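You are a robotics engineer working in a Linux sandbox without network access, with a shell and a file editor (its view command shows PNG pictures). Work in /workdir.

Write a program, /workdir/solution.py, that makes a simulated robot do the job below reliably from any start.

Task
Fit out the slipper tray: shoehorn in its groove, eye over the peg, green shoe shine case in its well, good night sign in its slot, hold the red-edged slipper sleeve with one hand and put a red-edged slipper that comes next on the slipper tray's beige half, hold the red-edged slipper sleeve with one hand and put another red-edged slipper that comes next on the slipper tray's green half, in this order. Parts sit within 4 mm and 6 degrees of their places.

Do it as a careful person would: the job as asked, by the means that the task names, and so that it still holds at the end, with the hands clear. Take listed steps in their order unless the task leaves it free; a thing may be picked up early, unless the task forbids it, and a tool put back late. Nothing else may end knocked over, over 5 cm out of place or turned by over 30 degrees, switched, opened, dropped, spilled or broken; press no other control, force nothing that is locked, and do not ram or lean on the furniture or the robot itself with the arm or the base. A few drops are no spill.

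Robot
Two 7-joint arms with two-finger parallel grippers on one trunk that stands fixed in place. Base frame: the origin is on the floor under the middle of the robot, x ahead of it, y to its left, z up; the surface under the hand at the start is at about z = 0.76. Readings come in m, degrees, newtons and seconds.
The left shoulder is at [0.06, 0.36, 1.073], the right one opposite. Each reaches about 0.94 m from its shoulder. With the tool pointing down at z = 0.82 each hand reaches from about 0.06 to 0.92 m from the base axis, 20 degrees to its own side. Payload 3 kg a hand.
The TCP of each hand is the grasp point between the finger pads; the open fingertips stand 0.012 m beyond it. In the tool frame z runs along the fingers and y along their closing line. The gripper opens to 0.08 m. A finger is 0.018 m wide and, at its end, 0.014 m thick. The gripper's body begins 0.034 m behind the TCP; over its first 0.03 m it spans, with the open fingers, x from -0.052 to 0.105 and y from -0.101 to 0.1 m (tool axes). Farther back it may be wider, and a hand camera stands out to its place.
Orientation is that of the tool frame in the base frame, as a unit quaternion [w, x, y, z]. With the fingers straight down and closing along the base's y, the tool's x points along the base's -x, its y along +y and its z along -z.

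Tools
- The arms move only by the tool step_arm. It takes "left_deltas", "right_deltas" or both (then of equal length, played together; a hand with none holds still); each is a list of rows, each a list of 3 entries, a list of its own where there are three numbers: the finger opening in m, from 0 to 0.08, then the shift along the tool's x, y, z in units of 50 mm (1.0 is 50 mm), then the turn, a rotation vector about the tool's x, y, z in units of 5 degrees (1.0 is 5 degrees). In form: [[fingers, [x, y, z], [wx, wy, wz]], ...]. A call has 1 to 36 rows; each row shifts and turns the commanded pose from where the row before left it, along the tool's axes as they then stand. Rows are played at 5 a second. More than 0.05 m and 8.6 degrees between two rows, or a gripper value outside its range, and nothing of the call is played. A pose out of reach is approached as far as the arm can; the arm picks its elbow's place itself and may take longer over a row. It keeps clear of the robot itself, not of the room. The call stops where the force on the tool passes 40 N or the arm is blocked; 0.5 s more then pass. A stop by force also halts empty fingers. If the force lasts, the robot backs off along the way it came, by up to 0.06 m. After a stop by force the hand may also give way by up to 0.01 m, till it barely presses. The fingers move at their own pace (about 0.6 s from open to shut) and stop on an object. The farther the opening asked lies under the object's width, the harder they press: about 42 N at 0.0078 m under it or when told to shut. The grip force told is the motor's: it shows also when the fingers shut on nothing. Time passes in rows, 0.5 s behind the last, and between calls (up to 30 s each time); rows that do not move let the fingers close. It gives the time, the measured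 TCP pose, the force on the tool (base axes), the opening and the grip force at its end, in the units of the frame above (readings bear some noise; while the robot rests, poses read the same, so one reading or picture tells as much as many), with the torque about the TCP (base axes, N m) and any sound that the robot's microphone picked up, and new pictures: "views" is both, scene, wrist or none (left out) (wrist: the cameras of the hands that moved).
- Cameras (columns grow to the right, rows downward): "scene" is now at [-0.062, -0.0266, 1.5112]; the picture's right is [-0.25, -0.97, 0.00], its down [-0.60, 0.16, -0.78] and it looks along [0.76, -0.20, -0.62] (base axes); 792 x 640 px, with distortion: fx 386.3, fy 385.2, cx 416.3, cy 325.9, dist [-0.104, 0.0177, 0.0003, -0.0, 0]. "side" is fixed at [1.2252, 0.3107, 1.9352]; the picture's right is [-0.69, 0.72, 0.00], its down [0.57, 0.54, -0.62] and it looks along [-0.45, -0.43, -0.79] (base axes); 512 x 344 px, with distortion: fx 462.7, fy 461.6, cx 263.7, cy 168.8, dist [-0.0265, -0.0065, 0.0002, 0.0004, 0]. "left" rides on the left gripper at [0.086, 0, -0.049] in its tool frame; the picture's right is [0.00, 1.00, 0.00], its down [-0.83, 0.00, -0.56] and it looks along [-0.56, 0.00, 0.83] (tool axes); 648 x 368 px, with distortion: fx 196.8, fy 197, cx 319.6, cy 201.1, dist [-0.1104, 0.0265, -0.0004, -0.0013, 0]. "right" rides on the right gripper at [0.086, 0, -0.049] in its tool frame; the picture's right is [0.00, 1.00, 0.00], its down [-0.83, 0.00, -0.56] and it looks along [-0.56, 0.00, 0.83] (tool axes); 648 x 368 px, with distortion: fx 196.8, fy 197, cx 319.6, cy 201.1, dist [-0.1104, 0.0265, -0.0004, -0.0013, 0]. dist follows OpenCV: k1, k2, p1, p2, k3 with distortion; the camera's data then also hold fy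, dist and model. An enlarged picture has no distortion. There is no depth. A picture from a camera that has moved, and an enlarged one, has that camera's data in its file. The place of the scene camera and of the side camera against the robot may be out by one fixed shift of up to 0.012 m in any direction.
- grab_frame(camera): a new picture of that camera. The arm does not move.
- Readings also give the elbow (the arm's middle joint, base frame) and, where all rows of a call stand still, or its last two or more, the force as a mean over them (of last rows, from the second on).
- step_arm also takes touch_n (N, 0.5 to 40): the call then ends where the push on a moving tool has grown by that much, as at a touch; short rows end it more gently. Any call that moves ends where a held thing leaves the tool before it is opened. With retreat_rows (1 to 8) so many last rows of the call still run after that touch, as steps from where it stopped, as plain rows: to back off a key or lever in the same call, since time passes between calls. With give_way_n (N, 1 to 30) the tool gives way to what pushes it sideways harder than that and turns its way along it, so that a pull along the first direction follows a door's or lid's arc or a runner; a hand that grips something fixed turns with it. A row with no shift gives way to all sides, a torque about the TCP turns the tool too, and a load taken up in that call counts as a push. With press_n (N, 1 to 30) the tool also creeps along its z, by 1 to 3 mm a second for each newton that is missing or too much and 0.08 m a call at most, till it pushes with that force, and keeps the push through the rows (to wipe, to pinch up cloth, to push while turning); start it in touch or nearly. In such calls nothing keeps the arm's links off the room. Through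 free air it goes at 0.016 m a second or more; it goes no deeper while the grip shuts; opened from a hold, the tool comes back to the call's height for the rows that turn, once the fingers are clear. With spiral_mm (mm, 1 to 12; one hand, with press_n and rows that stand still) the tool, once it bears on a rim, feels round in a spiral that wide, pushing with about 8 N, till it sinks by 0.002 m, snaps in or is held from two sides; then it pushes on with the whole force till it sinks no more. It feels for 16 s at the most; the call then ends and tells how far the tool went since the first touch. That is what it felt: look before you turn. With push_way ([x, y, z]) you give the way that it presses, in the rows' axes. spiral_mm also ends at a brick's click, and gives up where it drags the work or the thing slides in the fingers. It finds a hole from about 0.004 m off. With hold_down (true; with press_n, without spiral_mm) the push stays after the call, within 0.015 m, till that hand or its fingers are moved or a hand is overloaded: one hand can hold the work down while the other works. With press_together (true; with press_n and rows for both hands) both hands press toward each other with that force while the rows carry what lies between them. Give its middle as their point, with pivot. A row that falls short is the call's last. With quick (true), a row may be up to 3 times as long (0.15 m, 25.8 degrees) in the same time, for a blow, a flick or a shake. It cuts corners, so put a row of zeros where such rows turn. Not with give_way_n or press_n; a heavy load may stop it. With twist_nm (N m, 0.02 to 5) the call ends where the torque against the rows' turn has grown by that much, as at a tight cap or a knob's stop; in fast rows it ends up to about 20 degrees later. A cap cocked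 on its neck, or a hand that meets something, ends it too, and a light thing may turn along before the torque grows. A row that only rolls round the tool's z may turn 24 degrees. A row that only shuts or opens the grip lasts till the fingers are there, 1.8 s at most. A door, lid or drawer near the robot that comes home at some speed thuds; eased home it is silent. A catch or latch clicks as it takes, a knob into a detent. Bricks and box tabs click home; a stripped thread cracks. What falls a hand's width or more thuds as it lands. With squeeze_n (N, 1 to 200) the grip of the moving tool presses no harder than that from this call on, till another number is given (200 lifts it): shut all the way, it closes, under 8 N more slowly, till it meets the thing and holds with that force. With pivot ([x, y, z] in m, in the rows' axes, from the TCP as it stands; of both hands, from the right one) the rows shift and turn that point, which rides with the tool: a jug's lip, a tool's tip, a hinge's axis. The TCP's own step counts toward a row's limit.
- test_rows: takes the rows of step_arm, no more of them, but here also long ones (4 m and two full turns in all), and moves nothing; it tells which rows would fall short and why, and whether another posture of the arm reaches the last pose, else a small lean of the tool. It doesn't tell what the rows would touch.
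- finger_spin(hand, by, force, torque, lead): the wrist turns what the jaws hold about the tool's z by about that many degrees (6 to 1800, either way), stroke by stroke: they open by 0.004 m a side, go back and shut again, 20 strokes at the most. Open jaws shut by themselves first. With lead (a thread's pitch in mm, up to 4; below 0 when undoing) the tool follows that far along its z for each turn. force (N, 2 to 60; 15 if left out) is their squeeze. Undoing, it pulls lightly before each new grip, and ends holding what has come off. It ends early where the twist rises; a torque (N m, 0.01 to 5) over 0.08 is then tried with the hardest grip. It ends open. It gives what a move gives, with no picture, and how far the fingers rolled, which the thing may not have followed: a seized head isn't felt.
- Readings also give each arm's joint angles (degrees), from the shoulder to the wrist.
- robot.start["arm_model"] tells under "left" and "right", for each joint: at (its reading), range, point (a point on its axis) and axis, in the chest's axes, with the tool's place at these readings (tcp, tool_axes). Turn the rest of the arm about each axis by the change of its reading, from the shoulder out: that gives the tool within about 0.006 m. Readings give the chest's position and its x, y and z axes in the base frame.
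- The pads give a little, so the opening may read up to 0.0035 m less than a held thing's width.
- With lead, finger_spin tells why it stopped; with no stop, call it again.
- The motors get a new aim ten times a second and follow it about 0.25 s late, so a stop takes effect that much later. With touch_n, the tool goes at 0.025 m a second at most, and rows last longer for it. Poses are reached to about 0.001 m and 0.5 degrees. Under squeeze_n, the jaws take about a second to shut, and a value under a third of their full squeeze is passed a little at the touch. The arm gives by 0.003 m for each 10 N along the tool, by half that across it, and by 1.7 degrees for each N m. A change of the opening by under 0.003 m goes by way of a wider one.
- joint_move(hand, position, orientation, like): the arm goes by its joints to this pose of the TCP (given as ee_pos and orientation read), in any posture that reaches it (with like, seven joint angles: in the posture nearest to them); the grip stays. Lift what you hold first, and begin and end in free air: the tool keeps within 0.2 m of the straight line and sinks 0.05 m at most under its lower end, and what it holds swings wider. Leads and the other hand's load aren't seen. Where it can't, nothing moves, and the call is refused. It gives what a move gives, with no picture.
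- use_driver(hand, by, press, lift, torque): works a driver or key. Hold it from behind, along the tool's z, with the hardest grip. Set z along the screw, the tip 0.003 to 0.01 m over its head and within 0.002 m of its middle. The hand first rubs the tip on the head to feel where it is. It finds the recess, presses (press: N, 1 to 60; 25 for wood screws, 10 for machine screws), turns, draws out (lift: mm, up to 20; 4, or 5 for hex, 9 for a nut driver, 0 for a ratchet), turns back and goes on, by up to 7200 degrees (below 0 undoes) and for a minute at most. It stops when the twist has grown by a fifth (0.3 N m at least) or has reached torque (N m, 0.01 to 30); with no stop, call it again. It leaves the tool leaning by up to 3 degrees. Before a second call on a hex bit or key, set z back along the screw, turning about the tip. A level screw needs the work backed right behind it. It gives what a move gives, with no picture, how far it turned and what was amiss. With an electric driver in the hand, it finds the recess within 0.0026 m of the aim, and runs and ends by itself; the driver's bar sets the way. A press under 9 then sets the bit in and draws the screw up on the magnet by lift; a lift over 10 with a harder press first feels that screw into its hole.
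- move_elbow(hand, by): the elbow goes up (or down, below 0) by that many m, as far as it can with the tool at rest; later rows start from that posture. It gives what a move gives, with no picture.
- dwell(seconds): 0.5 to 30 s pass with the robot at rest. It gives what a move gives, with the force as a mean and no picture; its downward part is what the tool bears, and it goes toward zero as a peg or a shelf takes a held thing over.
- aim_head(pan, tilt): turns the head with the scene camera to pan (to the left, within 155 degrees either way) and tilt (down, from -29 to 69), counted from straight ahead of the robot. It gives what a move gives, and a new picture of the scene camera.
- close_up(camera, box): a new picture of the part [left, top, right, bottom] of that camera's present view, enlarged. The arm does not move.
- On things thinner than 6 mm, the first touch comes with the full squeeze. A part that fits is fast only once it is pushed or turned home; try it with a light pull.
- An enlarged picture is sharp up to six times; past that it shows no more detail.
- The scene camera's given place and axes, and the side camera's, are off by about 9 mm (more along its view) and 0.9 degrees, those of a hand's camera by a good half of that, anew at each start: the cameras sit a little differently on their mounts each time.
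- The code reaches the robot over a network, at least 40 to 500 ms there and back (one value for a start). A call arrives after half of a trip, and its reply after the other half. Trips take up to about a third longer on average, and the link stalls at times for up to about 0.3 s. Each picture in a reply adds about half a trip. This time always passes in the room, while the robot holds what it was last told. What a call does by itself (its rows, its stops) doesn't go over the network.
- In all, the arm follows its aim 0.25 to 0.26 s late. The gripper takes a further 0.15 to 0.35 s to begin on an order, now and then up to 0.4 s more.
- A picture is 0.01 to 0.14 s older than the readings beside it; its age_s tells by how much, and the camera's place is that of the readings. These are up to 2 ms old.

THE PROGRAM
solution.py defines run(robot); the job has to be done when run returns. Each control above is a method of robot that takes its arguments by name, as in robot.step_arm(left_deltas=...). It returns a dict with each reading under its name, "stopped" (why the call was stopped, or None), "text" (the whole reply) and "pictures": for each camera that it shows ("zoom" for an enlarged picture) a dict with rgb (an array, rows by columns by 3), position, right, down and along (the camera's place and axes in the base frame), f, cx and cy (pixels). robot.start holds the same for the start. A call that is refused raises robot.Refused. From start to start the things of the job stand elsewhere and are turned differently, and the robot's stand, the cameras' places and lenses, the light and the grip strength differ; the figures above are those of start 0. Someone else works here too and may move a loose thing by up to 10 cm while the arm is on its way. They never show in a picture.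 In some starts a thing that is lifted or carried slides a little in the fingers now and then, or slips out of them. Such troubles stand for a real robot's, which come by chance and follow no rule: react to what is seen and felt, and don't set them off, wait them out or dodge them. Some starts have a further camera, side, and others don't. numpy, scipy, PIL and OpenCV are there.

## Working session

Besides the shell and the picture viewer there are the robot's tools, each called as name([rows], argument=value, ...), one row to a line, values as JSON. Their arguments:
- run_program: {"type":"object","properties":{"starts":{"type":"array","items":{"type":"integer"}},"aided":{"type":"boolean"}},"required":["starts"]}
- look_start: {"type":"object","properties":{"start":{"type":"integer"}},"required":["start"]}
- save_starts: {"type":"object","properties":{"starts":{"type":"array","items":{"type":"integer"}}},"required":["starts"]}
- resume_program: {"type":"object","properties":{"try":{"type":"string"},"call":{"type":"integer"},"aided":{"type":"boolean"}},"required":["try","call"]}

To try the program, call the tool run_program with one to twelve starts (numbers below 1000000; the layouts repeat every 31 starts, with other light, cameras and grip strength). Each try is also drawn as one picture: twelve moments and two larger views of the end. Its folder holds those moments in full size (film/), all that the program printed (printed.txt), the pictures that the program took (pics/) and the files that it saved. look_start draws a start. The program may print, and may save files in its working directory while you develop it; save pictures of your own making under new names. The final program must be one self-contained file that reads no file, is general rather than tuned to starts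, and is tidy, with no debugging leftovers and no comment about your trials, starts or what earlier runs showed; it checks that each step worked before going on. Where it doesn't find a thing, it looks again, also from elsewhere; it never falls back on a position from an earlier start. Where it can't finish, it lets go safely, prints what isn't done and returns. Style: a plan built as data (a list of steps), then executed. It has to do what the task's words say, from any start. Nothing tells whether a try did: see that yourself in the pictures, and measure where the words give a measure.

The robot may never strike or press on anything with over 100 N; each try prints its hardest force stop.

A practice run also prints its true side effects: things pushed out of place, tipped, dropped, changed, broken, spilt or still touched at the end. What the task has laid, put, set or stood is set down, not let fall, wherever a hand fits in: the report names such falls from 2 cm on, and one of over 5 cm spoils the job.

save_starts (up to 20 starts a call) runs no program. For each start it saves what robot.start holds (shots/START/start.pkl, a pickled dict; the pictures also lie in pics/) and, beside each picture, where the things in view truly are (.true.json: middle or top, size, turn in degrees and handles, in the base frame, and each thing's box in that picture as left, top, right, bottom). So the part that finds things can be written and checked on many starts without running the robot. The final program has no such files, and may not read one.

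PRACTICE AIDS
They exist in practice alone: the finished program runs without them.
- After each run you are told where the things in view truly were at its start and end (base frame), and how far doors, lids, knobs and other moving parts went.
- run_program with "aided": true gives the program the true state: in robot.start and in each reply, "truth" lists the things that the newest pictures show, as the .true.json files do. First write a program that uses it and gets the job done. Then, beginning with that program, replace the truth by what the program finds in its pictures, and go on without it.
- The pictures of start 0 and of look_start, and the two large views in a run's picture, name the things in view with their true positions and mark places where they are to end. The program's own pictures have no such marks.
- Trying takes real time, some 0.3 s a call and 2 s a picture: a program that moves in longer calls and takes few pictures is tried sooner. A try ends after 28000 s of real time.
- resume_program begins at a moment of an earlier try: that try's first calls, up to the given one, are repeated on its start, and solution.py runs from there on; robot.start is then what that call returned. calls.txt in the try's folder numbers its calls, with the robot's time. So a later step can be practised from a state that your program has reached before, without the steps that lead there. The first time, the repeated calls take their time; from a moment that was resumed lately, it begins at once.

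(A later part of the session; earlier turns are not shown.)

View /workdir/view/a.png

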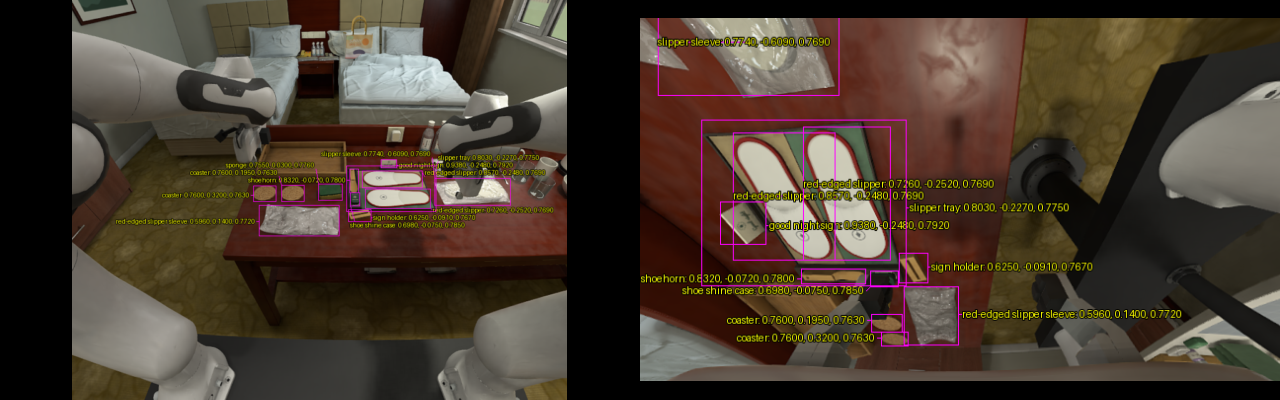

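```bash
cd /workdir && wc -l src/*.py && cat src/a_base.py src/b_sight.py
```

```text
  205 src/a_base.py
  289 src/b_sight.py
  139 src/c_things.py
  367 src/d_job.py
   83 src/dev.py
    9 src/dev_head.py
  335 src/e_slippers.py
   39 src/exp_data.py
   24 src/t_all.py
   12 src/t_lat.py
   25 src/t_pinch.py
   15 src/t_rigid.py
   41 src/t_slip.py
   27 src/t_var.py
 1610 total
"""Fit out the slipper tray: shoehorn, shoe shine case, good night sign and two slippers.

Poses are 4x4 matrices in the base frame, lengths are in metres and angles in degrees.
The right hand looks and places; the left hand holds the slipper sleeve.
"""
from dataclasses import dataclass
from itertools import product

import cv2
import numpy as np
from numpy.linalg import inv, norm
from scipy.interpolate import CubicSpline
from scipy.optimize import least_squares
from scipy.spatial.transform import Rotation


class Setback(Exception):
    """A step did not go as planned."""


# ---------------------------------------------------------------- poses

def frame(place=(0, 0, 0), yaw=0.0, tilt=0.0, roll=0.0):
    pose = np.eye(4)
    pose[:3, :3] = Rotation.from_euler("ZYX", [yaw, tilt, roll], degrees=True).as_matrix()
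    pose[:3, 3] = place
    return pose


def twist(shift_and_turn):
    """The pose for a shift and a rotation vector in radians."""
    pose = np.eye(4)
    pose[:3, :3] = Rotation.from_rotvec(shift_and_turn[3:]).as_matrix()
    pose[:3, 3] = shift_and_turn[:3]
    return pose


DOWN = np.diag([-1.0, 1.0, -1.0, 1.0])


def tool(place, yaw=0.0, tilt=0.0, roll=0.0):
    """Fingers down. At yaw 0 the camera is on the robot's side; tilt raises the camera's side."""
    return frame(place, yaw, tilt, roll) @ DOWN


def shifted(pose, x=0.0, y=0.0, z=0.0):
    return frame((x, y, z)) @ pose


def at_height(pose, z):
    return shifted(pose, z=z - pose[2, 3])


def carry(pose, points):
    return np.asarray(points, float) @ pose[:3, :3].T + pose[:3, 3]


def heading(pose):
    return np.degrees(np.arctan2(pose[1, 0], pose[0, 0]))


def turn_of(pose):
    return Rotation.from_matrix(pose[:3, :3]).as_rotvec(degrees=True)


def apart(a, b):
    """Distance and angle between two poses."""
    step = inv(a) @ b
    return norm(step[:3, 3]), norm(turn_of(step))


def tool_angles(pose):
    """Yaw, tilt and roll of a tool pose, with the yaw unwound as the wrist has to take it."""
    yaw, tilt, roll = Rotation.from_matrix((pose @ DOWN)[:3, :3]).as_euler("ZYX", degrees=True)
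    return np.array([(yaw + 125) % 360 - 125, tilt, roll])


# ---------------------------------------------------------------- arms

ROW_SHIFT, ROW_TURN, CALL_ROWS = 0.047, 8.2, 36
TIP = 0.0125
WIDE_OPEN = 0.08
SHOULDERS = {"left": (0.06, 0.36, 1.073), "right": (0.06, -0.36, 1.073)}
WRIST_BEHIND, WRIST_ASIDE, ARM_LENGTH = 0.207, 0.088, 0.719


def between(start, goal, pace=ROW_SHIFT):
    """Tool poses along the straight leg from start to goal, none farther apart than pace."""
    first = np.r_[start[:3, 3], tool_angles(start)]
    leg = np.r_[goal[:3, 3], tool_angles(goal)] - first
    count = int(max(norm(leg[:3]) / pace, (np.hypot(*leg[3:5]) + abs(leg[5])) / ROW_TURN)) + 1
    return [tool(point[:3], *point[3:]) for point in np.linspace(first, first + leg, count + 1)[1:]]


class Arm:
    """One arm and its latest readings. Rows count from its aim, which the tool follows within a millimetre."""

    def __init__(self, robot, side, readings):
        self.robot, self.side, self.readings = robot, side, readings
        self.opening = WIDE_OPEN
        self.aim = self.pose

    @property
    def pose(self):
        w, x, y, z = self.readings[self.side + "_orientation"]
        pose = frame(self.readings[self.side + "_ee_pos"])
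        pose[:3, :3] = Rotation.from_quat([x, y, z, w]).as_matrix()
        return pose

    @property
    def width(self):
        return self.readings[self.side + "_grip_width"]

    @property
    def squeeze(self):
        return self.readings[self.side + "_grip_force"]

    @property
    def holds(self):
        return self.opening == 0 and self.width > 0.0007 and self.squeeze > 2

    def spare_reach(self, pose):
        """How much farther the arm could stretch with the tool at pose."""
        wrist = pose[:3, 3] - WRIST_BEHIND * pose[:3, 2] - SHOULDERS[self.side]
        return ARM_LENGTH - np.hypot(norm(np.cross(wrist, pose[:3, 2])) - WRIST_ASIDE, wrist @ pose[:3, 2])

    def track(self, way, pace=ROW_SHIFT):
        poses = [self.aim]
        for goal in way:
            poses += between(poses[-1], goal, pace)
        return poses

    def rows(self, track):
        steps = [inv(a) @ b for a, b in zip(track, track[1:])]
        return [[self.opening, (step[:3, 3] / 0.05).tolist(), (turn_of(step) / 5).tolist()] for step in steps]

    def still(self, count):
        return [[self.opening, [0, 0, 0], [0, 0, 0]]] * count

    def play(self, rows, **options):
        """Play rows. Gives the reason why they were stopped, or None."""
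        for first in range(0, len(rows), CALL_ROWS):
            piece = rows[first:first + CALL_ROWS]
            reply = self.robot.step_arm(**{self.side + "_deltas": piece}, **options)
            self.readings.update(reply)
            for _, shift, turn in piece:
                self.aim = self.aim @ twist(np.r_[np.multiply(shift, 0.05), np.radians(turn) * 5])
            lag = inv(self.aim) @ self.pose
            lost = reply["stopped"] or "press_n" in options or norm(lag[:3, 3]) > 0.004
            self.aim = self.pose if lost else self.aim @ twist(0.3 * np.r_[lag[:3, 3], np.radians(turn_of(lag))])
            if reply["stopped"]:
                return reply["stopped"]
        return None

    def can(self, *way):
        """Whether the joints allow the way."""
        track = self.track(way)
        stride = (len(track) - 1) // (CALL_ROWS - 1) + 1
        rows = self.rows(track[:-1:stride] + track[-1:])
        return "every row is in reach" in self.robot.test_rows(**{self.side + "_deltas": rows})["text"]

    def move(self, *way, pace=ROW_SHIFT, rest=0, **options):
        track = self.track(way, pace)
        for first in range(0, len(track) - 1, CALL_ROWS - rest):
            piece = track[first:first + CALL_ROWS - rest + 1]
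            stopped = self.play(self.rows(piece) + self.still(rest), **options)
            distance, angle = apart(self.pose, piece[-1])
            if stopped or distance > 0.008 or angle > 4:
                raise Setback(f"the {self.side} arm did not arrive: {stopped or 'out of reach'}")

    def nudge(self, x=0.0, y=0.0, z=0.0, pace=ROW_SHIFT, **options):
        self.move(shifted(self.aim, x, y, z), pace=pace, **options)

    def trim(self, goal):
        """Take out the last millimetre or two to goal."""
        for _ in range(2):
            miss = (goal - self.pose)[:3, 3]
            if norm(miss) > 0.0008:
                self.nudge(*(0.8 * miss))

    def feel(self, depth, force=3.0, pace=0.002):
        """Creep down by depth. True if the tool met something on the way."""
        return bool(self.play(self.rows(self.track([shifted(self.aim, z=-depth)], pace)), touch_n=force))

    def press(self, force, *way, pace=0.008, rest=0):
        """Follow way while pressing straight down."""
        downward = (-self.pose[2, :3]).tolist()
        return self.play(self.rows(self.track(way, pace)) + self.still(rest), press_n=force, push_way=downward)

    def grip(self, opening, rows=1, **options):
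        self.opening = opening
        self.play(self.still(rows), **options)


# ---------------------------------------------------------------- the hand camera

CAMERA_IN_TOOL = tool((0, 0, 0))
CAMERA_IN_TOOL[:3] = np.array([[0, -0.8268, -0.5625, 0.086], [1, 0, 0, 0], [0, -0.5625, 0.8268, -0.049]])
PLUMB = 34.2


def looking(point, distance, yaw=0.0, tilt=PLUMB):
    """The tool pose from which the hand camera faces point; at the tilt PLUMB it looks straight down."""
    turned = tool((0, 0, 0), yaw, tilt)
    return shifted(turned, *(np.asarray(point) - carry(turned @ CAMERA_IN_TOOL, (0, 0, distance))))


# ---------------------------------------------------------------- edges

BRIGHTER = (0.33, 0.34, 0.33)
DARKER = (-0.6, -0.2, -0.2)
PALER = (0.0, 0.2, 0.8)
LESS_RED = (-0.6, 1.0, 0.0)
GREENER = (-1.6, 1.6, 0.0)
REDDER = (1.0, -1.0, 0.0)


def edge(points, outward, along=None, contrast=BRIGHTER, stripe=0.0, hides_wall=False):
    """Edge points as rows: place, way out, way along, the side from which it shows (zero for any),
    what the inner side has more of (in log RGB), and its half width if it is a stripe.
    With hides_wall it counts only while the wall under it is hidden."""
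    along = np.cross((0, 0, 1), outward) if along is None else along
    shows_from = hides_wall * np.subtract((0, 0, 0.1), outward)
    return np.c_[np.hstack(np.broadcast_arrays(points, outward, along, shows_from)),
                 np.tile(np.r_[contrast, stripe], (len(points), 1))]


def line(start, end, outward, spacing=0.003, **kind):
    span = np.subtract(end, start)
    count = int(np.clip(norm(span) / spacing, 4, 40))
    return edge(np.linspace(start, end, count + 2)[1:-1], outward, span / norm(span), **kind)


def arc(centre, radius, start=0, end=360, count=36, **kind):
    angles = np.radians(start + (np.arange(count) + 0.5) * (end - start) / count)
    outward = np.c_[np.cos(angles), np.sin(angles), 0 * angles]
    return edge(centre + radius * outward, outward, **kind)


def rectangle(x0, x1, y0, y1, z, corner=0.0, **kind):
    sides = [line((x0 + corner, y0, z), (x1 - corner, y0, z), (0, -1, 0), **kind),
             line((x0 + corner, y1, z), (x1 - corner, y1, z), (0, 1, 0), **kind),
             line((x0, y0 + corner, z), (x0, y1 - corner, z), (-1, 0, 0), **kind),
             line((x1, y0 + corner, z), (x1, y1 - corner, z), (1, 0, 0), **kind)]
    centres = [(x1 - corner, y1 - corner), (x0 + corner, y1 - corner), (x0 + corner, y0 + corner), (x1 - corner, y0 + corner)]
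    bends = [arc((x, y, z), corner, 90 * k, 90 * k + 90, 5, **kind) for k, (x, y) in enumerate(centres) if corner]
    return np.vstack(sides + bends)


def mirrored(side):
    """A closed outline from its left side."""
    return np.vstack([side, side[::-1] * (1, -1)])


def curve(side, z, count, **kind):
    """Edge points along both sides of a smooth outline whose left side runs toward +x."""
    run = np.r_[0, np.cumsum(norm(np.diff(side, axis=0), axis=1))]
    spline, stations = CubicSpline(run, side), np.linspace(0, run[-1], 2 * count + 1)[1::2]
    outward = spline(stations, 1)[:, ::-1] * (-1, 1)
    outward /= norm(outward, axis=1, keepdims=True)
    return edge(np.c_[mirrored(spline(stations)), np.full(2 * count, z)], np.c_[mirrored(outward), np.zeros(2 * count)], **kind)


def hollow(edges):
    """The same edges round an opening."""
    return np.c_[edges[:, :3], -edges[:, 3:6], edges[:, 6:]]


def on_wall(edges):
    """The same outline as the lower edge of a band on the walls."""
    return np.c_[edges[:, :3], np.tile((0, 0, -1), (len(edges), 1)), edges[:, 6:9], edges[:, 3:6] - (0, 0, 0.15), edges[:, 12:]]


def moved(edges, pose):
    return np.c_[carry(pose, edges[:, :3]), (edges[:, 3:12].reshape(-1, 3) @ pose[:3, :3].T).reshape(-1, 9), edges[:, 12:]]


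def box(x, y, z):
    return np.array(list(product(x, y, z)), float)


def hand_boxes(opening):
    """Lowest and highest corners, in the tool's axes, of fingertips, finger shanks, body and camera."""
    inner = opening / 2
    return np.array([[(-0.0095, inner, -0.008), (0.0095, inner + 0.015, TIP)],
                     [(-0.0095, -inner - 0.015, -0.008), (0.0095, -inner, TIP)],
                     [(-0.012, inner, -0.034), (0.012, inner + 0.028, -0.008)],
                     [(-0.012, -inner - 0.028, -0.034), (0.012, -inner, -0.008)],
                     [(-0.052, -0.102, -0.13), (0.034, 0.102, -0.034)],
                     [(0.034, -0.04, -0.09), (0.106, 0.04, -0.034)]])


def gap(boxes, pose, points):
    """The least distance from the boxes, standing at pose, to the points."""
    local = carry(inv(pose), points)
    outside = np.maximum(boxes[:, None, 0] - local, local - boxes[:, None, 1])
    return (norm(np.maximum(outside, 0), axis=-1) + np.minimum(outside.max(-1), 0)).min()


def lowest(boxes, pose):
    return min(carry(pose, box(*corners.T))[:, 2].min() for corners in boxes)


# ---------------------------------------------------------------- pictures

class View:
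    """A picture of the hand camera. mount is the camera's true pose in the frame of its given one,
    and offset the fixed shift of its given places against the readings of the hand."""

    def __init__(self, picture, hand, mount, offset):
        self.picture, self.hand, self.mount = picture, hand, mount
        self.given = frame(picture["position"] - offset)
        axes = np.array([picture["right"], picture["down"], picture["along"]], float).T
        self.given[:3, :3] = Rotation.from_matrix(axes).as_matrix()
        blur = 0.7 if "dist" in picture else 1.1
        self.tones = np.log(cv2.GaussianBlur(picture["rgb"].astype(np.float32), (0, 0), blur) + 4)
        self.clear = np.ones(self.tones.shape[:2], np.uint8)
        self.hide(carry(hand, box((-0.05, 0.034), (-0.102, 0.102), (-0.036, -0.032))))

    @property
    def camera(self):
        return self.given @ self.mount

    def pixels(self, points):
        local = carry(inv(self.camera), points)
        depth = np.maximum(local[..., 2], 0.25 * norm(local, axis=-1))
        x, y = local[..., 0] / depth, local[..., 1] / depth
        k1, k2, p1, p2, _ = self.picture.get("dist", np.zeros(5))
        square = x * x + y * y
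        gain = 1 + k1 * square + k2 * square ** 2
        x, y = (x * gain + 2 * p1 * x * y + p2 * (square + 2 * x * x),
                y * gain + 2 * p2 * x * y + p1 * (square + 2 * y * y))
        f = self.picture["f"]
        return np.stack([f * x + self.picture["cx"], self.picture.get("fy", f) * y + self.picture["cy"]], -1) - 0.5

    def hide(self, corners):
        """Leave out what the body with these corners covers."""
        cv2.fillConvexPoly(self.clear, cv2.convexHull(self.pixels(corners).round().astype(np.int32)), 0)

    def hide_fingers(self, opening):
        for low, high in hand_boxes(opening)[:4]:
            self.hide(carry(self.hand, box(*zip(low - 0.002, high + 0.002))))

    def sample(self, pixels):
        """Log RGB at a grid of pixels, and where that is worth anything."""
        grid = np.clip(pixels, -99, 9999).astype(np.float32)
        return (cv2.remap(self.tones, grid, None, cv2.INTER_CUBIC, borderMode=cv2.BORDER_REPLICATE),
                cv2.remap(self.clear, grid, None, cv2.INTER_NEAREST) > 0)

    def edges(self, edges, pose, reach):
        """Look across each edge point for the real edge. Gives the points in sight, where the edge is,
        the way across it, the pixels in a metre, and whether an edge was there."""
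        points, outward, along, shows_from = np.hsplit(moved(edges, pose)[:, :12], 4)
        contrast, stripe = edges[:, None, 12:15], edges[:, 15]
        middle = self.pixels(points)
        along = self.pixels(points + 1e-4 * along) - middle
        along /= norm(along, axis=1, keepdims=True) + 1e-12
        across = along[:, ::-1] * (1, -1)
        scale = ((self.pixels(points + 1e-4 * outward) - middle) * across).sum(1) / 1e-4
        across, scale = across * np.sign(scale)[:, None], abs(scale) + 1e-9
        window = np.maximum(reach * scale, 1.6)
        offsets = window[:, None] * np.linspace(-1, 1, 41)
        flank = np.maximum(stripe * 2 * scale, np.where(stripe, 1.8, 0.9))[:, None]

        def profile(shift):
            line_of_sight = middle[:, None] + across[:, None] * (offsets + shift)[..., None]
            tones, clear = zip(*(self.sample(line_of_sight + k * along[:, None]) for k in (-1.5, 0, 1.5)))
            return (np.mean(tones, 0) * contrast).sum(-1), np.all(clear, (0, 2))

        (inside, clear_in), (centre, _), (outside, clear_out) = profile(-flank), profile(0), profile(flank)
        brightest = np.maximum(inside, outside)
        step = np.exp(inside - brightest.max(1, keepdims=True)) - np.exp(outside - brightest.max(1, keepdims=True))
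        strength = np.where(stripe[:, None], centre - (inside + outside) / 2 - 0.3 * abs(inside - outside), step)
        best = (strength * (1 - 0.4 * np.linspace(-1, 1, 41) ** 2)).argmax(1)
        peak = np.clip(best, 1, 39)
        rows = np.arange(len(edges))
        before, top, after = (strength[rows, peak + k] for k in (-1, 0, 1))
        fine = np.clip(0.5 * (before - after) / np.minimum(before - 2 * top + after, -1e-9), -2, 2)
        spot = middle + across * (offsets[rows, peak] + fine * window / 20)[:, None]
        seen = clear_in & clear_out & (scale > 60) & (((self.camera[:3, 3] - points) * shows_from).sum(1) >= 0)
        return edges[seen, :3], spot[seen], across[seen], scale[seen], ((best == peak) & (top > 0.025))[seen]

    def misses(self, sighting, pose, tolerance=0.00012):
        """How far the edges of a sighting lie from those of the thing at pose, in their own uncertainties."""
        points, spots, across, scale, found = sighting
        miss = ((self.pixels(carry(pose, points)) - spots) * across).sum(1) / np.hypot(0.25, tolerance * scale)
        return np.where(found, miss, 9.0)


def tamed(misses, limit):
    """Misses whose squares add up to a Cauchy loss, so that stray edges count for little."""
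    return np.sign(misses) * limit * np.sqrt(np.log1p((misses / limit) ** 2))


FLAT = (0.02, 0.02, 0.0001, 0.001, 0.001, 0.2)
ON_TABLE = (0.01, 0.01, 0.0002, 0.0005, 0.0005, 0.05)
LEANING = (0.005, 0.005, 0.0002, 0.001, 0.05, 0.1)
FREE = (0.02, 0.02, 0.003, 0.03, 0.05, 0.2)
BETWEEN_PADS = (0.003, 0.0001, 0.003, 0.003, 0.05, 0.003)


def fit(views, edges, pose, reaches, slack=FLAT, tolerance=0.00012):
    """Move pose, within slack, till the edges lie on those in the pictures.
    Gives the pose and the share of the edges in sight that agree with it."""
    change = np.zeros(6)
    for reach in reaches:
        sightings = [view.edges(edges, pose @ twist(change * slack), reach) for view in views]

        def misses(trial):
            return np.concatenate([v.misses(s, pose @ twist(trial * slack), tolerance) for v, s in zip(views, sightings)])

        limit = max(1.2, 0.12 * reach / tolerance)
        change = least_squares(lambda c: np.r_[0.5 * tamed(misses(c), limit), c], change, max_nfev=25).x
    agree = abs(misses(change)) < 2.5
    return pose @ twist(change * slack), agree.mean() if len(agree) >= 16 else 0.0


# ---------------------------------------------------------------- finding things by colour and outline

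# Middle and spread of log(green / red) and log(green / blue).
COLOURS = {"wood": (-0.27, 0.55, 0.16, 0.17), "beige": (-0.15, 0.35, 0.13, 0.12),
           "green": (0.19, 0.25, 0.22, 0.16), "pale": (-0.08, 0.08, 0.17, 0.12)}


def likeness(tones, colour):
    red, blue, red_spread, blue_spread = COLOURS[colour]
    square = (((tones[..., 1] - tones[..., 0] - red) / red_spread) ** 2
              + ((tones[..., 1] - tones[..., 2] - blue) / blue_spread) ** 2)
    return 1 / (1 + square ** 2)


def distinct(peaks, distance, angle):
    """Of (score, pose) pairs that lie close together the best one only, in the order of their scores."""
    places = []
    for score, pose in sorted(peaks, key=lambda peak: -peak[0])[:60]:
        if all(np.any(np.greater(apart(pose, other), (distance, angle))) for _, other in places):
            places.append((score, pose))
    return places


def search(view, patches, floor, area, cell, turns, leave_out=()):
    """Slide coloured polygons, each at its height over the floor, across a plan of the area (x0, x1, y0, y1).
    Gives distinct places as (score, pose), the best first."""
    x, y = np.meshgrid(np.arange(*area[:2], cell), np.arange(*area[2:], cell))
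    wanted = np.ones(x.shape, np.uint8)
    for corners in leave_out:
        cv2.fillConvexPoly(wanted, cv2.convexHull(((corners[:, :2] - area[::2]) / cell).round().astype(np.int32)), 0)
    plans = []
    for colour, level, _ in patches:
        tones, clear = view.sample(view.pixels(np.stack([x, y, 0 * x + floor + level], -1)))
        plans.append(np.where(clear & (wanted > 0), likeness(tones, colour), 0.25).astype(np.float32))
    half = int(max(norm(polygon, axis=1).max() for *_, polygon in patches) / cell) + 8
    peaks = []
    for turn in turns:
        score = np.zeros(x.shape, np.float32)
        for plan, (*_, polygon) in zip(plans, patches):
            inside = np.zeros((2 * half + 1,) * 2, np.uint8)
            corners = (polygon @ frame(yaw=turn)[:2, :2].T / cell + half) * 16
            cv2.fillPoly(inside, [corners.round().astype(np.int32)], 1, shift=4)
            border = cv2.dilate(inside, np.ones((11, 11))) - cv2.dilate(inside, np.ones((3, 3)))
            score += cv2.filter2D(plan, -1, inside / inside.sum() - border / border.sum(), borderType=cv2.BORDER_REPLICATE)
        for _ in range(3):
            row, column = np.unravel_index(score.argmax(), score.shape)
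            peaks.append((score[row, column] / len(patches), frame((x[row, column], y[row, column], floor), turn)))
            cv2.circle(score, (int(column), int(row)), half // 2, 0, -1)
    return distinct(peaks, 0.4 * half * cell, 30)


def scan(view, edges, pose, span, turns=(0,), cell=0.002):
    """Slide and turn the edges within span (x, y) of pose. Gives distinct poses at which they stand out, the best first."""
    shifts = box(*(np.arange(-half, half + cell / 2, cell) for half in span), (0,)) @ pose[:3, :3].T
    peaks = []
    for turn in turns:
        turned = pose @ frame(yaw=turn)
        points, outward, _, shows_from, contrast, stripe = np.hsplit(moved(edges, turned), (3, 6, 9, 12, 15))
        inside, centre, outside = (view.sample(view.pixels(shifts[:, None] + points + side * outward))
                                   for side in (-0.0025, 0, 0.0025))
        seen = inside[1] & outside[1] & (((view.camera[:3, 3] - points) * shows_from).sum(1) >= 0)
        inside, centre, outside = ((tones * contrast).sum(-1) for tones, _ in (inside, centre, outside))
        step = np.where(stripe.T, centre - np.maximum(inside, outside), inside - outside)
        score = (seen * np.tanh(step / 0.1)).sum(1)
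        for _ in range(2):
            peaks.append((score.max(), shifted(turned, *shifts[score.argmax()])))
            score[norm(shifts - shifts[score.argmax()], axis=1) < 0.008] = -np.inf
    return [pose for _, pose in distinct(peaks, 0.008, 12)]


def redness(view, points):
    tones, _ = view.sample(view.pixels(points)[None])
    return tones[0] @ REDDER


def oblong(x0, x1, y0, y1):
    return np.array([(x0, y0), (x1, y0), (x1, y1), (x0, y1)], float)
```

```bash
cd /workdir && cat src/c_things.py
```

```text
# ---------------------------------------------------------------- the things

@dataclass(eq=False)
class Thing:
    """Looks and bulk of a thing, in its own frame, whose origin lies on its underside."""
    name: str
    patches: list
    turns: range
    edges: np.ndarray
    solids: list
    least_match: float
    stands_on: float = 0.0
    cell: float = 0.002
    tolerance: float = 0.00012

    def points(self, pose):
        """Points all over the thing's bulk."""
        grids = [[np.linspace(a, b, int((b - a) / 0.012) + 2) for a, b in solid] for solid in self.solids]
        return carry(pose, np.vstack([box(*grid) for grid in grids]))

    @property
    def boxes(self):
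        return np.array(self.solids).transpose(0, 2, 1)

    @property
    def height(self):
        return self.boxes[:, 1, 2].max()

    @property
    def top(self):
        return frame((0, 0, self.height))

    def corners(self, pose):
        return [carry(pose, box(*solid)) for solid in self.solids]


@dataclass(eq=False)
class Part(Thing):
    """A thing with a seat in the tray. A grip is a tool pose in the part's frame and the width that it spans.
    The part first meets the tray at the height entry, and leaves its seat in view when held that far aside."""
    seat: np.ndarray = None
    entry: float = 0.0
    rim: float = 0.0
    aside: float = 0.0
    grips: tuple = ()
    spare_grips: tuple = ()
    two_way: bool = False
    leans: tuple = (0,)
    near_edges: np.ndarray = None
    held_edges: np.ndarray = None


MAT, BAR, BLOCK, PEG = 0.0055, 0.0199, 0.0169, 0.0297
RINGS = np.vstack([arc((x, 0, 0.0058), 0.024, stripe=0.001) for x in (-0.066, 0.066)])
TRAY = Thing(
    "slipper tray", [("green", MAT, oblong(-0.131, 0, -0.152, 0.152)), ("beige", MAT, oblong(0, 0.131, -0.152, 0.152))],
    range(0, 360, 4),
    np.vstack([RINGS,
               line((-0.1345, 0.152, BAR), (0.1345, 0.152, BAR), (0, -1, 0), contrast=(0, -1, 0), hides_wall=True),
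               line((-0.1345, 0.2038, BAR), (0.1345, 0.2038, BAR), (0, 1, 0), contrast=(-1, 1, 0.3)),
               line((-0.1308, -0.15, 0.0057), (-0.1308, 0.15, 0.0057), (-1, 0, 0)),
               line((0.1308, -0.15, 0.0057), (0.1308, 0.15, 0.0057), (1, 0, 0)),
               hollow(rectangle(-0.1243, -0.0613, 0.1596, 0.1963, BAR)),
               hollow(rectangle(-0.0463, 0.1223, 0.1588, 0.1972, BAR)),
               hollow(rectangle(0.1406, 0.1476, -0.036, 0.036, BLOCK))]),
    [((-0.136, 0.136), (-0.157, 0.152), (0, 0.009)), ((-0.135, 0.135), (0.152, 0.204), (0, BAR))], 0.9, cell=0.004)

# The shoehorn's origin is under its eye, with the blade toward -x.
HORN_SIDE = np.array([(0.013, 0.011), (-0.07, 0.011), (-0.1, 0.0165), (-0.128, 0.017), (-0.14, 0.008)])
HORN_EDGES = np.vstack([line((-0.0697, y, 0.0155), (0.013, y, 0.0155), (0, np.sign(y), 0), hides_wall=True) for y in (-0.011, 0.011)]
                       + [line((0.013, -0.011, 0.0155), (0.013, 0.011, 0.0155), (1, 0, 0), 0.0015, hides_wall=True),
                          hollow(arc((0, 0, 0.0155), 0.0042, count=24))])
HORN = Part(
    "shoehorn", [("wood", 0.013, mirrored(HORN_SIDE))], range(0, 360, 5), HORN_EDGES,
    [((-0.07, 0.013), (-0.011, 0.011), (0, 0.016)), ((-0.14, -0.07), (-0.0175, 0.0175), (0, 0.016))], 1.4,
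    seat=frame((0.104, 0.1779, 0.012)), entry=PEG, rim=BAR, near_edges=HORN_EDGES, held_edges=HORN_EDGES,
    grips=[(tool((x, 0, 0.0195), 180, 25), 0.022) for x in (-0.054, -0.042)],
    spare_grips=[(tool((x, 0, 0.017), yaw, 0, roll), 0.022)
                 for roll in (0, 8, -8) for x in (-0.056, -0.04) for yaw in (0, 180)])

CASE_EMBLEM = arc((0, 0, 0.026), 0.00725, stripe=0.00045)
CASE_TOP = rectangle(-0.0296, 0.0296, -0.0163, 0.0163, 0.0238, 0.01, contrast=GREENER, hides_wall=True)
CASE_SEAM = on_wall(rectangle(-0.03, 0.03, -0.0166, 0.0166, 0.0118, 0.01, contrast=DARKER))
CASE_FOOT = on_wall(rectangle(-0.0299, 0.0299, -0.017, 0.017, 0.0001, 0.01))
CASE = Part(
    "shoe shine case", [("green", 0.024, oblong(-0.029, 0.029, -0.016, 0.016))], range(0, 180, 6),
    np.vstack([CASE_EMBLEM, CASE_TOP]), [((-0.03, 0.03), (-0.017, 0.017), (0, 0.026))], 0.7,
    seat=frame((-0.0928, 0.1779, 0.012)), entry=BAR, rim=BAR, aside=0.04, two_way=True,
    near_edges=np.vstack([CASE_EMBLEM, CASE_TOP, CASE_SEAM]), held_edges=np.vstack([CASE_EMBLEM, CASE_SEAM, CASE_FOOT]),
    grips=[(tool((0, 0, 0.0228 + 0.00012 * tilt), yaw, tilt), width) for tilt in (12, 24, 0)
           for yaw, width in ((180, 0.034), (0, 0.034), (90, 0.06), (-90, 0.06))])

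# The sign's faces look along x, and the camera is on the +x side when it is gripped. It may lean in its slot.
SIGN_FACE = np.vstack([moved(arc((0, 0, 0), 0.0068, stripe=0.0004, contrast=DARKER), frame((0.0025, 0, 0.0431), tilt=90)),
                       line((-0.0023, -0.035, 0.055), (-0.0023, 0.035, 0.055), (-1, 0, 0), contrast=PALER)]
                      + [line((0.002, y, 0.014), (0.002, y, 0.053), (0, np.sign(y), 0), contrast=PALER) for y in (-0.035, 0.035)])
SIGN = Part(
    "good night sign", [("wood", 0.012, oblong(-0.018, 0.018, -0.042, 0.042)),
                        ("pale", 0.06, oblong(-0.002, 0.002, -0.034, 0.034))], range(0, 180, 4),
    rectangle(-0.0025, 0.0025, -0.035, 0.035, 0.055, spacing=0.002),
    [((-0.0025, 0.0025), (-0.035, 0.035), (0, 0.055))], 1.05, stands_on=0.0048,
    seat=frame((0.1441, 0, 0.005)), entry=BLOCK, rim=BLOCK, aside=0.012, two_way=True, leans=(0, -9, 9),
    near_edges=SIGN_FACE,
    held_edges=np.vstack([SIGN_FACE, line((0.0025, -0.035, 0.0004), (0.0025, 0.035, 0.0004), (0, 0, -1), 0.002, contrast=PALER)]),
    grips=[(tool((0, 0, 0.04), 180, 40), 0.07)])

HOLDER = Thing(
    "sign holder", SIGN.patches[:1], SIGN.turns, rectangle(-0.018, 0.018, -0.042, 0.042, 0.015, hides_wall=True),
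    [((-0.018, 0.018), (-0.042, 0.042), (0, 0.015))], 1.1)

# The middle of a slipper's red edging, from the heel to the toe.
SLIPPER_SIDE = np.array([(0, 0), (0.0048, 0.018), (0.0155, 0.0315), (0.04, 0.0402), (0.095, 0.044), (0.155, 0.0526),
                         (0.21, 0.056), (0.25, 0.0465), (0.272, 0.026), (0.2805, 0)])
HEEL_IN_SLEEVE = 0.0345

# A slipper's origin is where its heel is gripped, and x runs toward the toe.
SOLE, SLIPPER_LENGTH = 0.0065, 0.272
INSOLE_SIDE = np.array([(-0.0087, 0), (-0.0058, 0.0145), (0, 0.0239), (0.01, 0.0322), (0.02, 0.0361), (0.04, 0.0377),
                        (0.06, 0.0388), (0.085, 0.041), (0.11, 0.0443)])
HEEL = curve(INSOLE_SIDE[:7], SOLE, 18, contrast=LESS_RED)
INSOLE = curve(INSOLE_SIDE, SOLE, 36, contrast=LESS_RED)
BEIGE_SLIPPER, GREEN_SLIPPER = SLIPPERS = [Part(
    f"slipper for the {half} half", [("pale", SOLE, mirrored(SLIPPER_SIDE) - (0.012, 0))], range(0, 360, 5), INSOLE,
    [((-0.016, 0.1), (-0.048, 0.048), (0, 0.008)), ((0.1, 0.272), (-0.06, 0.06), (0, 0.016))], 1.2, cell=0.004,
    tolerance=0.0006, seat=frame((x, -0.132, MAT), 90)) for half, x in (("beige", 0.0655), ("green", -0.0655))]

# The sleeve's origin is at its mouth, and x runs into it. The edging that shows through tells it from other sleeves.
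SLEEVE = Thing(
    "slipper sleeve", [("pale", 0.008, oblong(0, 0.322, -0.071, 0.071))], range(0, 360, 5),
    np.vstack([line((0, -0.065, 0.006), (0, 0.065, 0.006), (-1, 0, 0), 0.005, contrast=LESS_RED),
               curve(SLIPPER_SIDE + (HEEL_IN_SLEEVE, 0), 0.011, 40, contrast=REDDER, stripe=0.003)]
              + [line((0.005, y, 0.004), (0.26, y, 0.004), (0, np.sign(y), 0), 0.016, contrast=LESS_RED)
                 for y in (-0.072, 0.072)]),
    [((0, 0.322), (-0.073, 0.073), (0, 0.023))], 1.45, cell=0.004, tolerance=0.0008)
SLEEVE_END = np.vstack([line((0.322, -0.06, 0.004), (0.322, 0.06, 0.004), (1, 0, 0), 0.005, contrast=LESS_RED)]
                       + [line((0.1, y, 0.004), (0.31, y, 0.004), (0, np.sign(y), 0), 0.01, contrast=LESS_RED)
                          for y in (-0.07, 0.07)])
```

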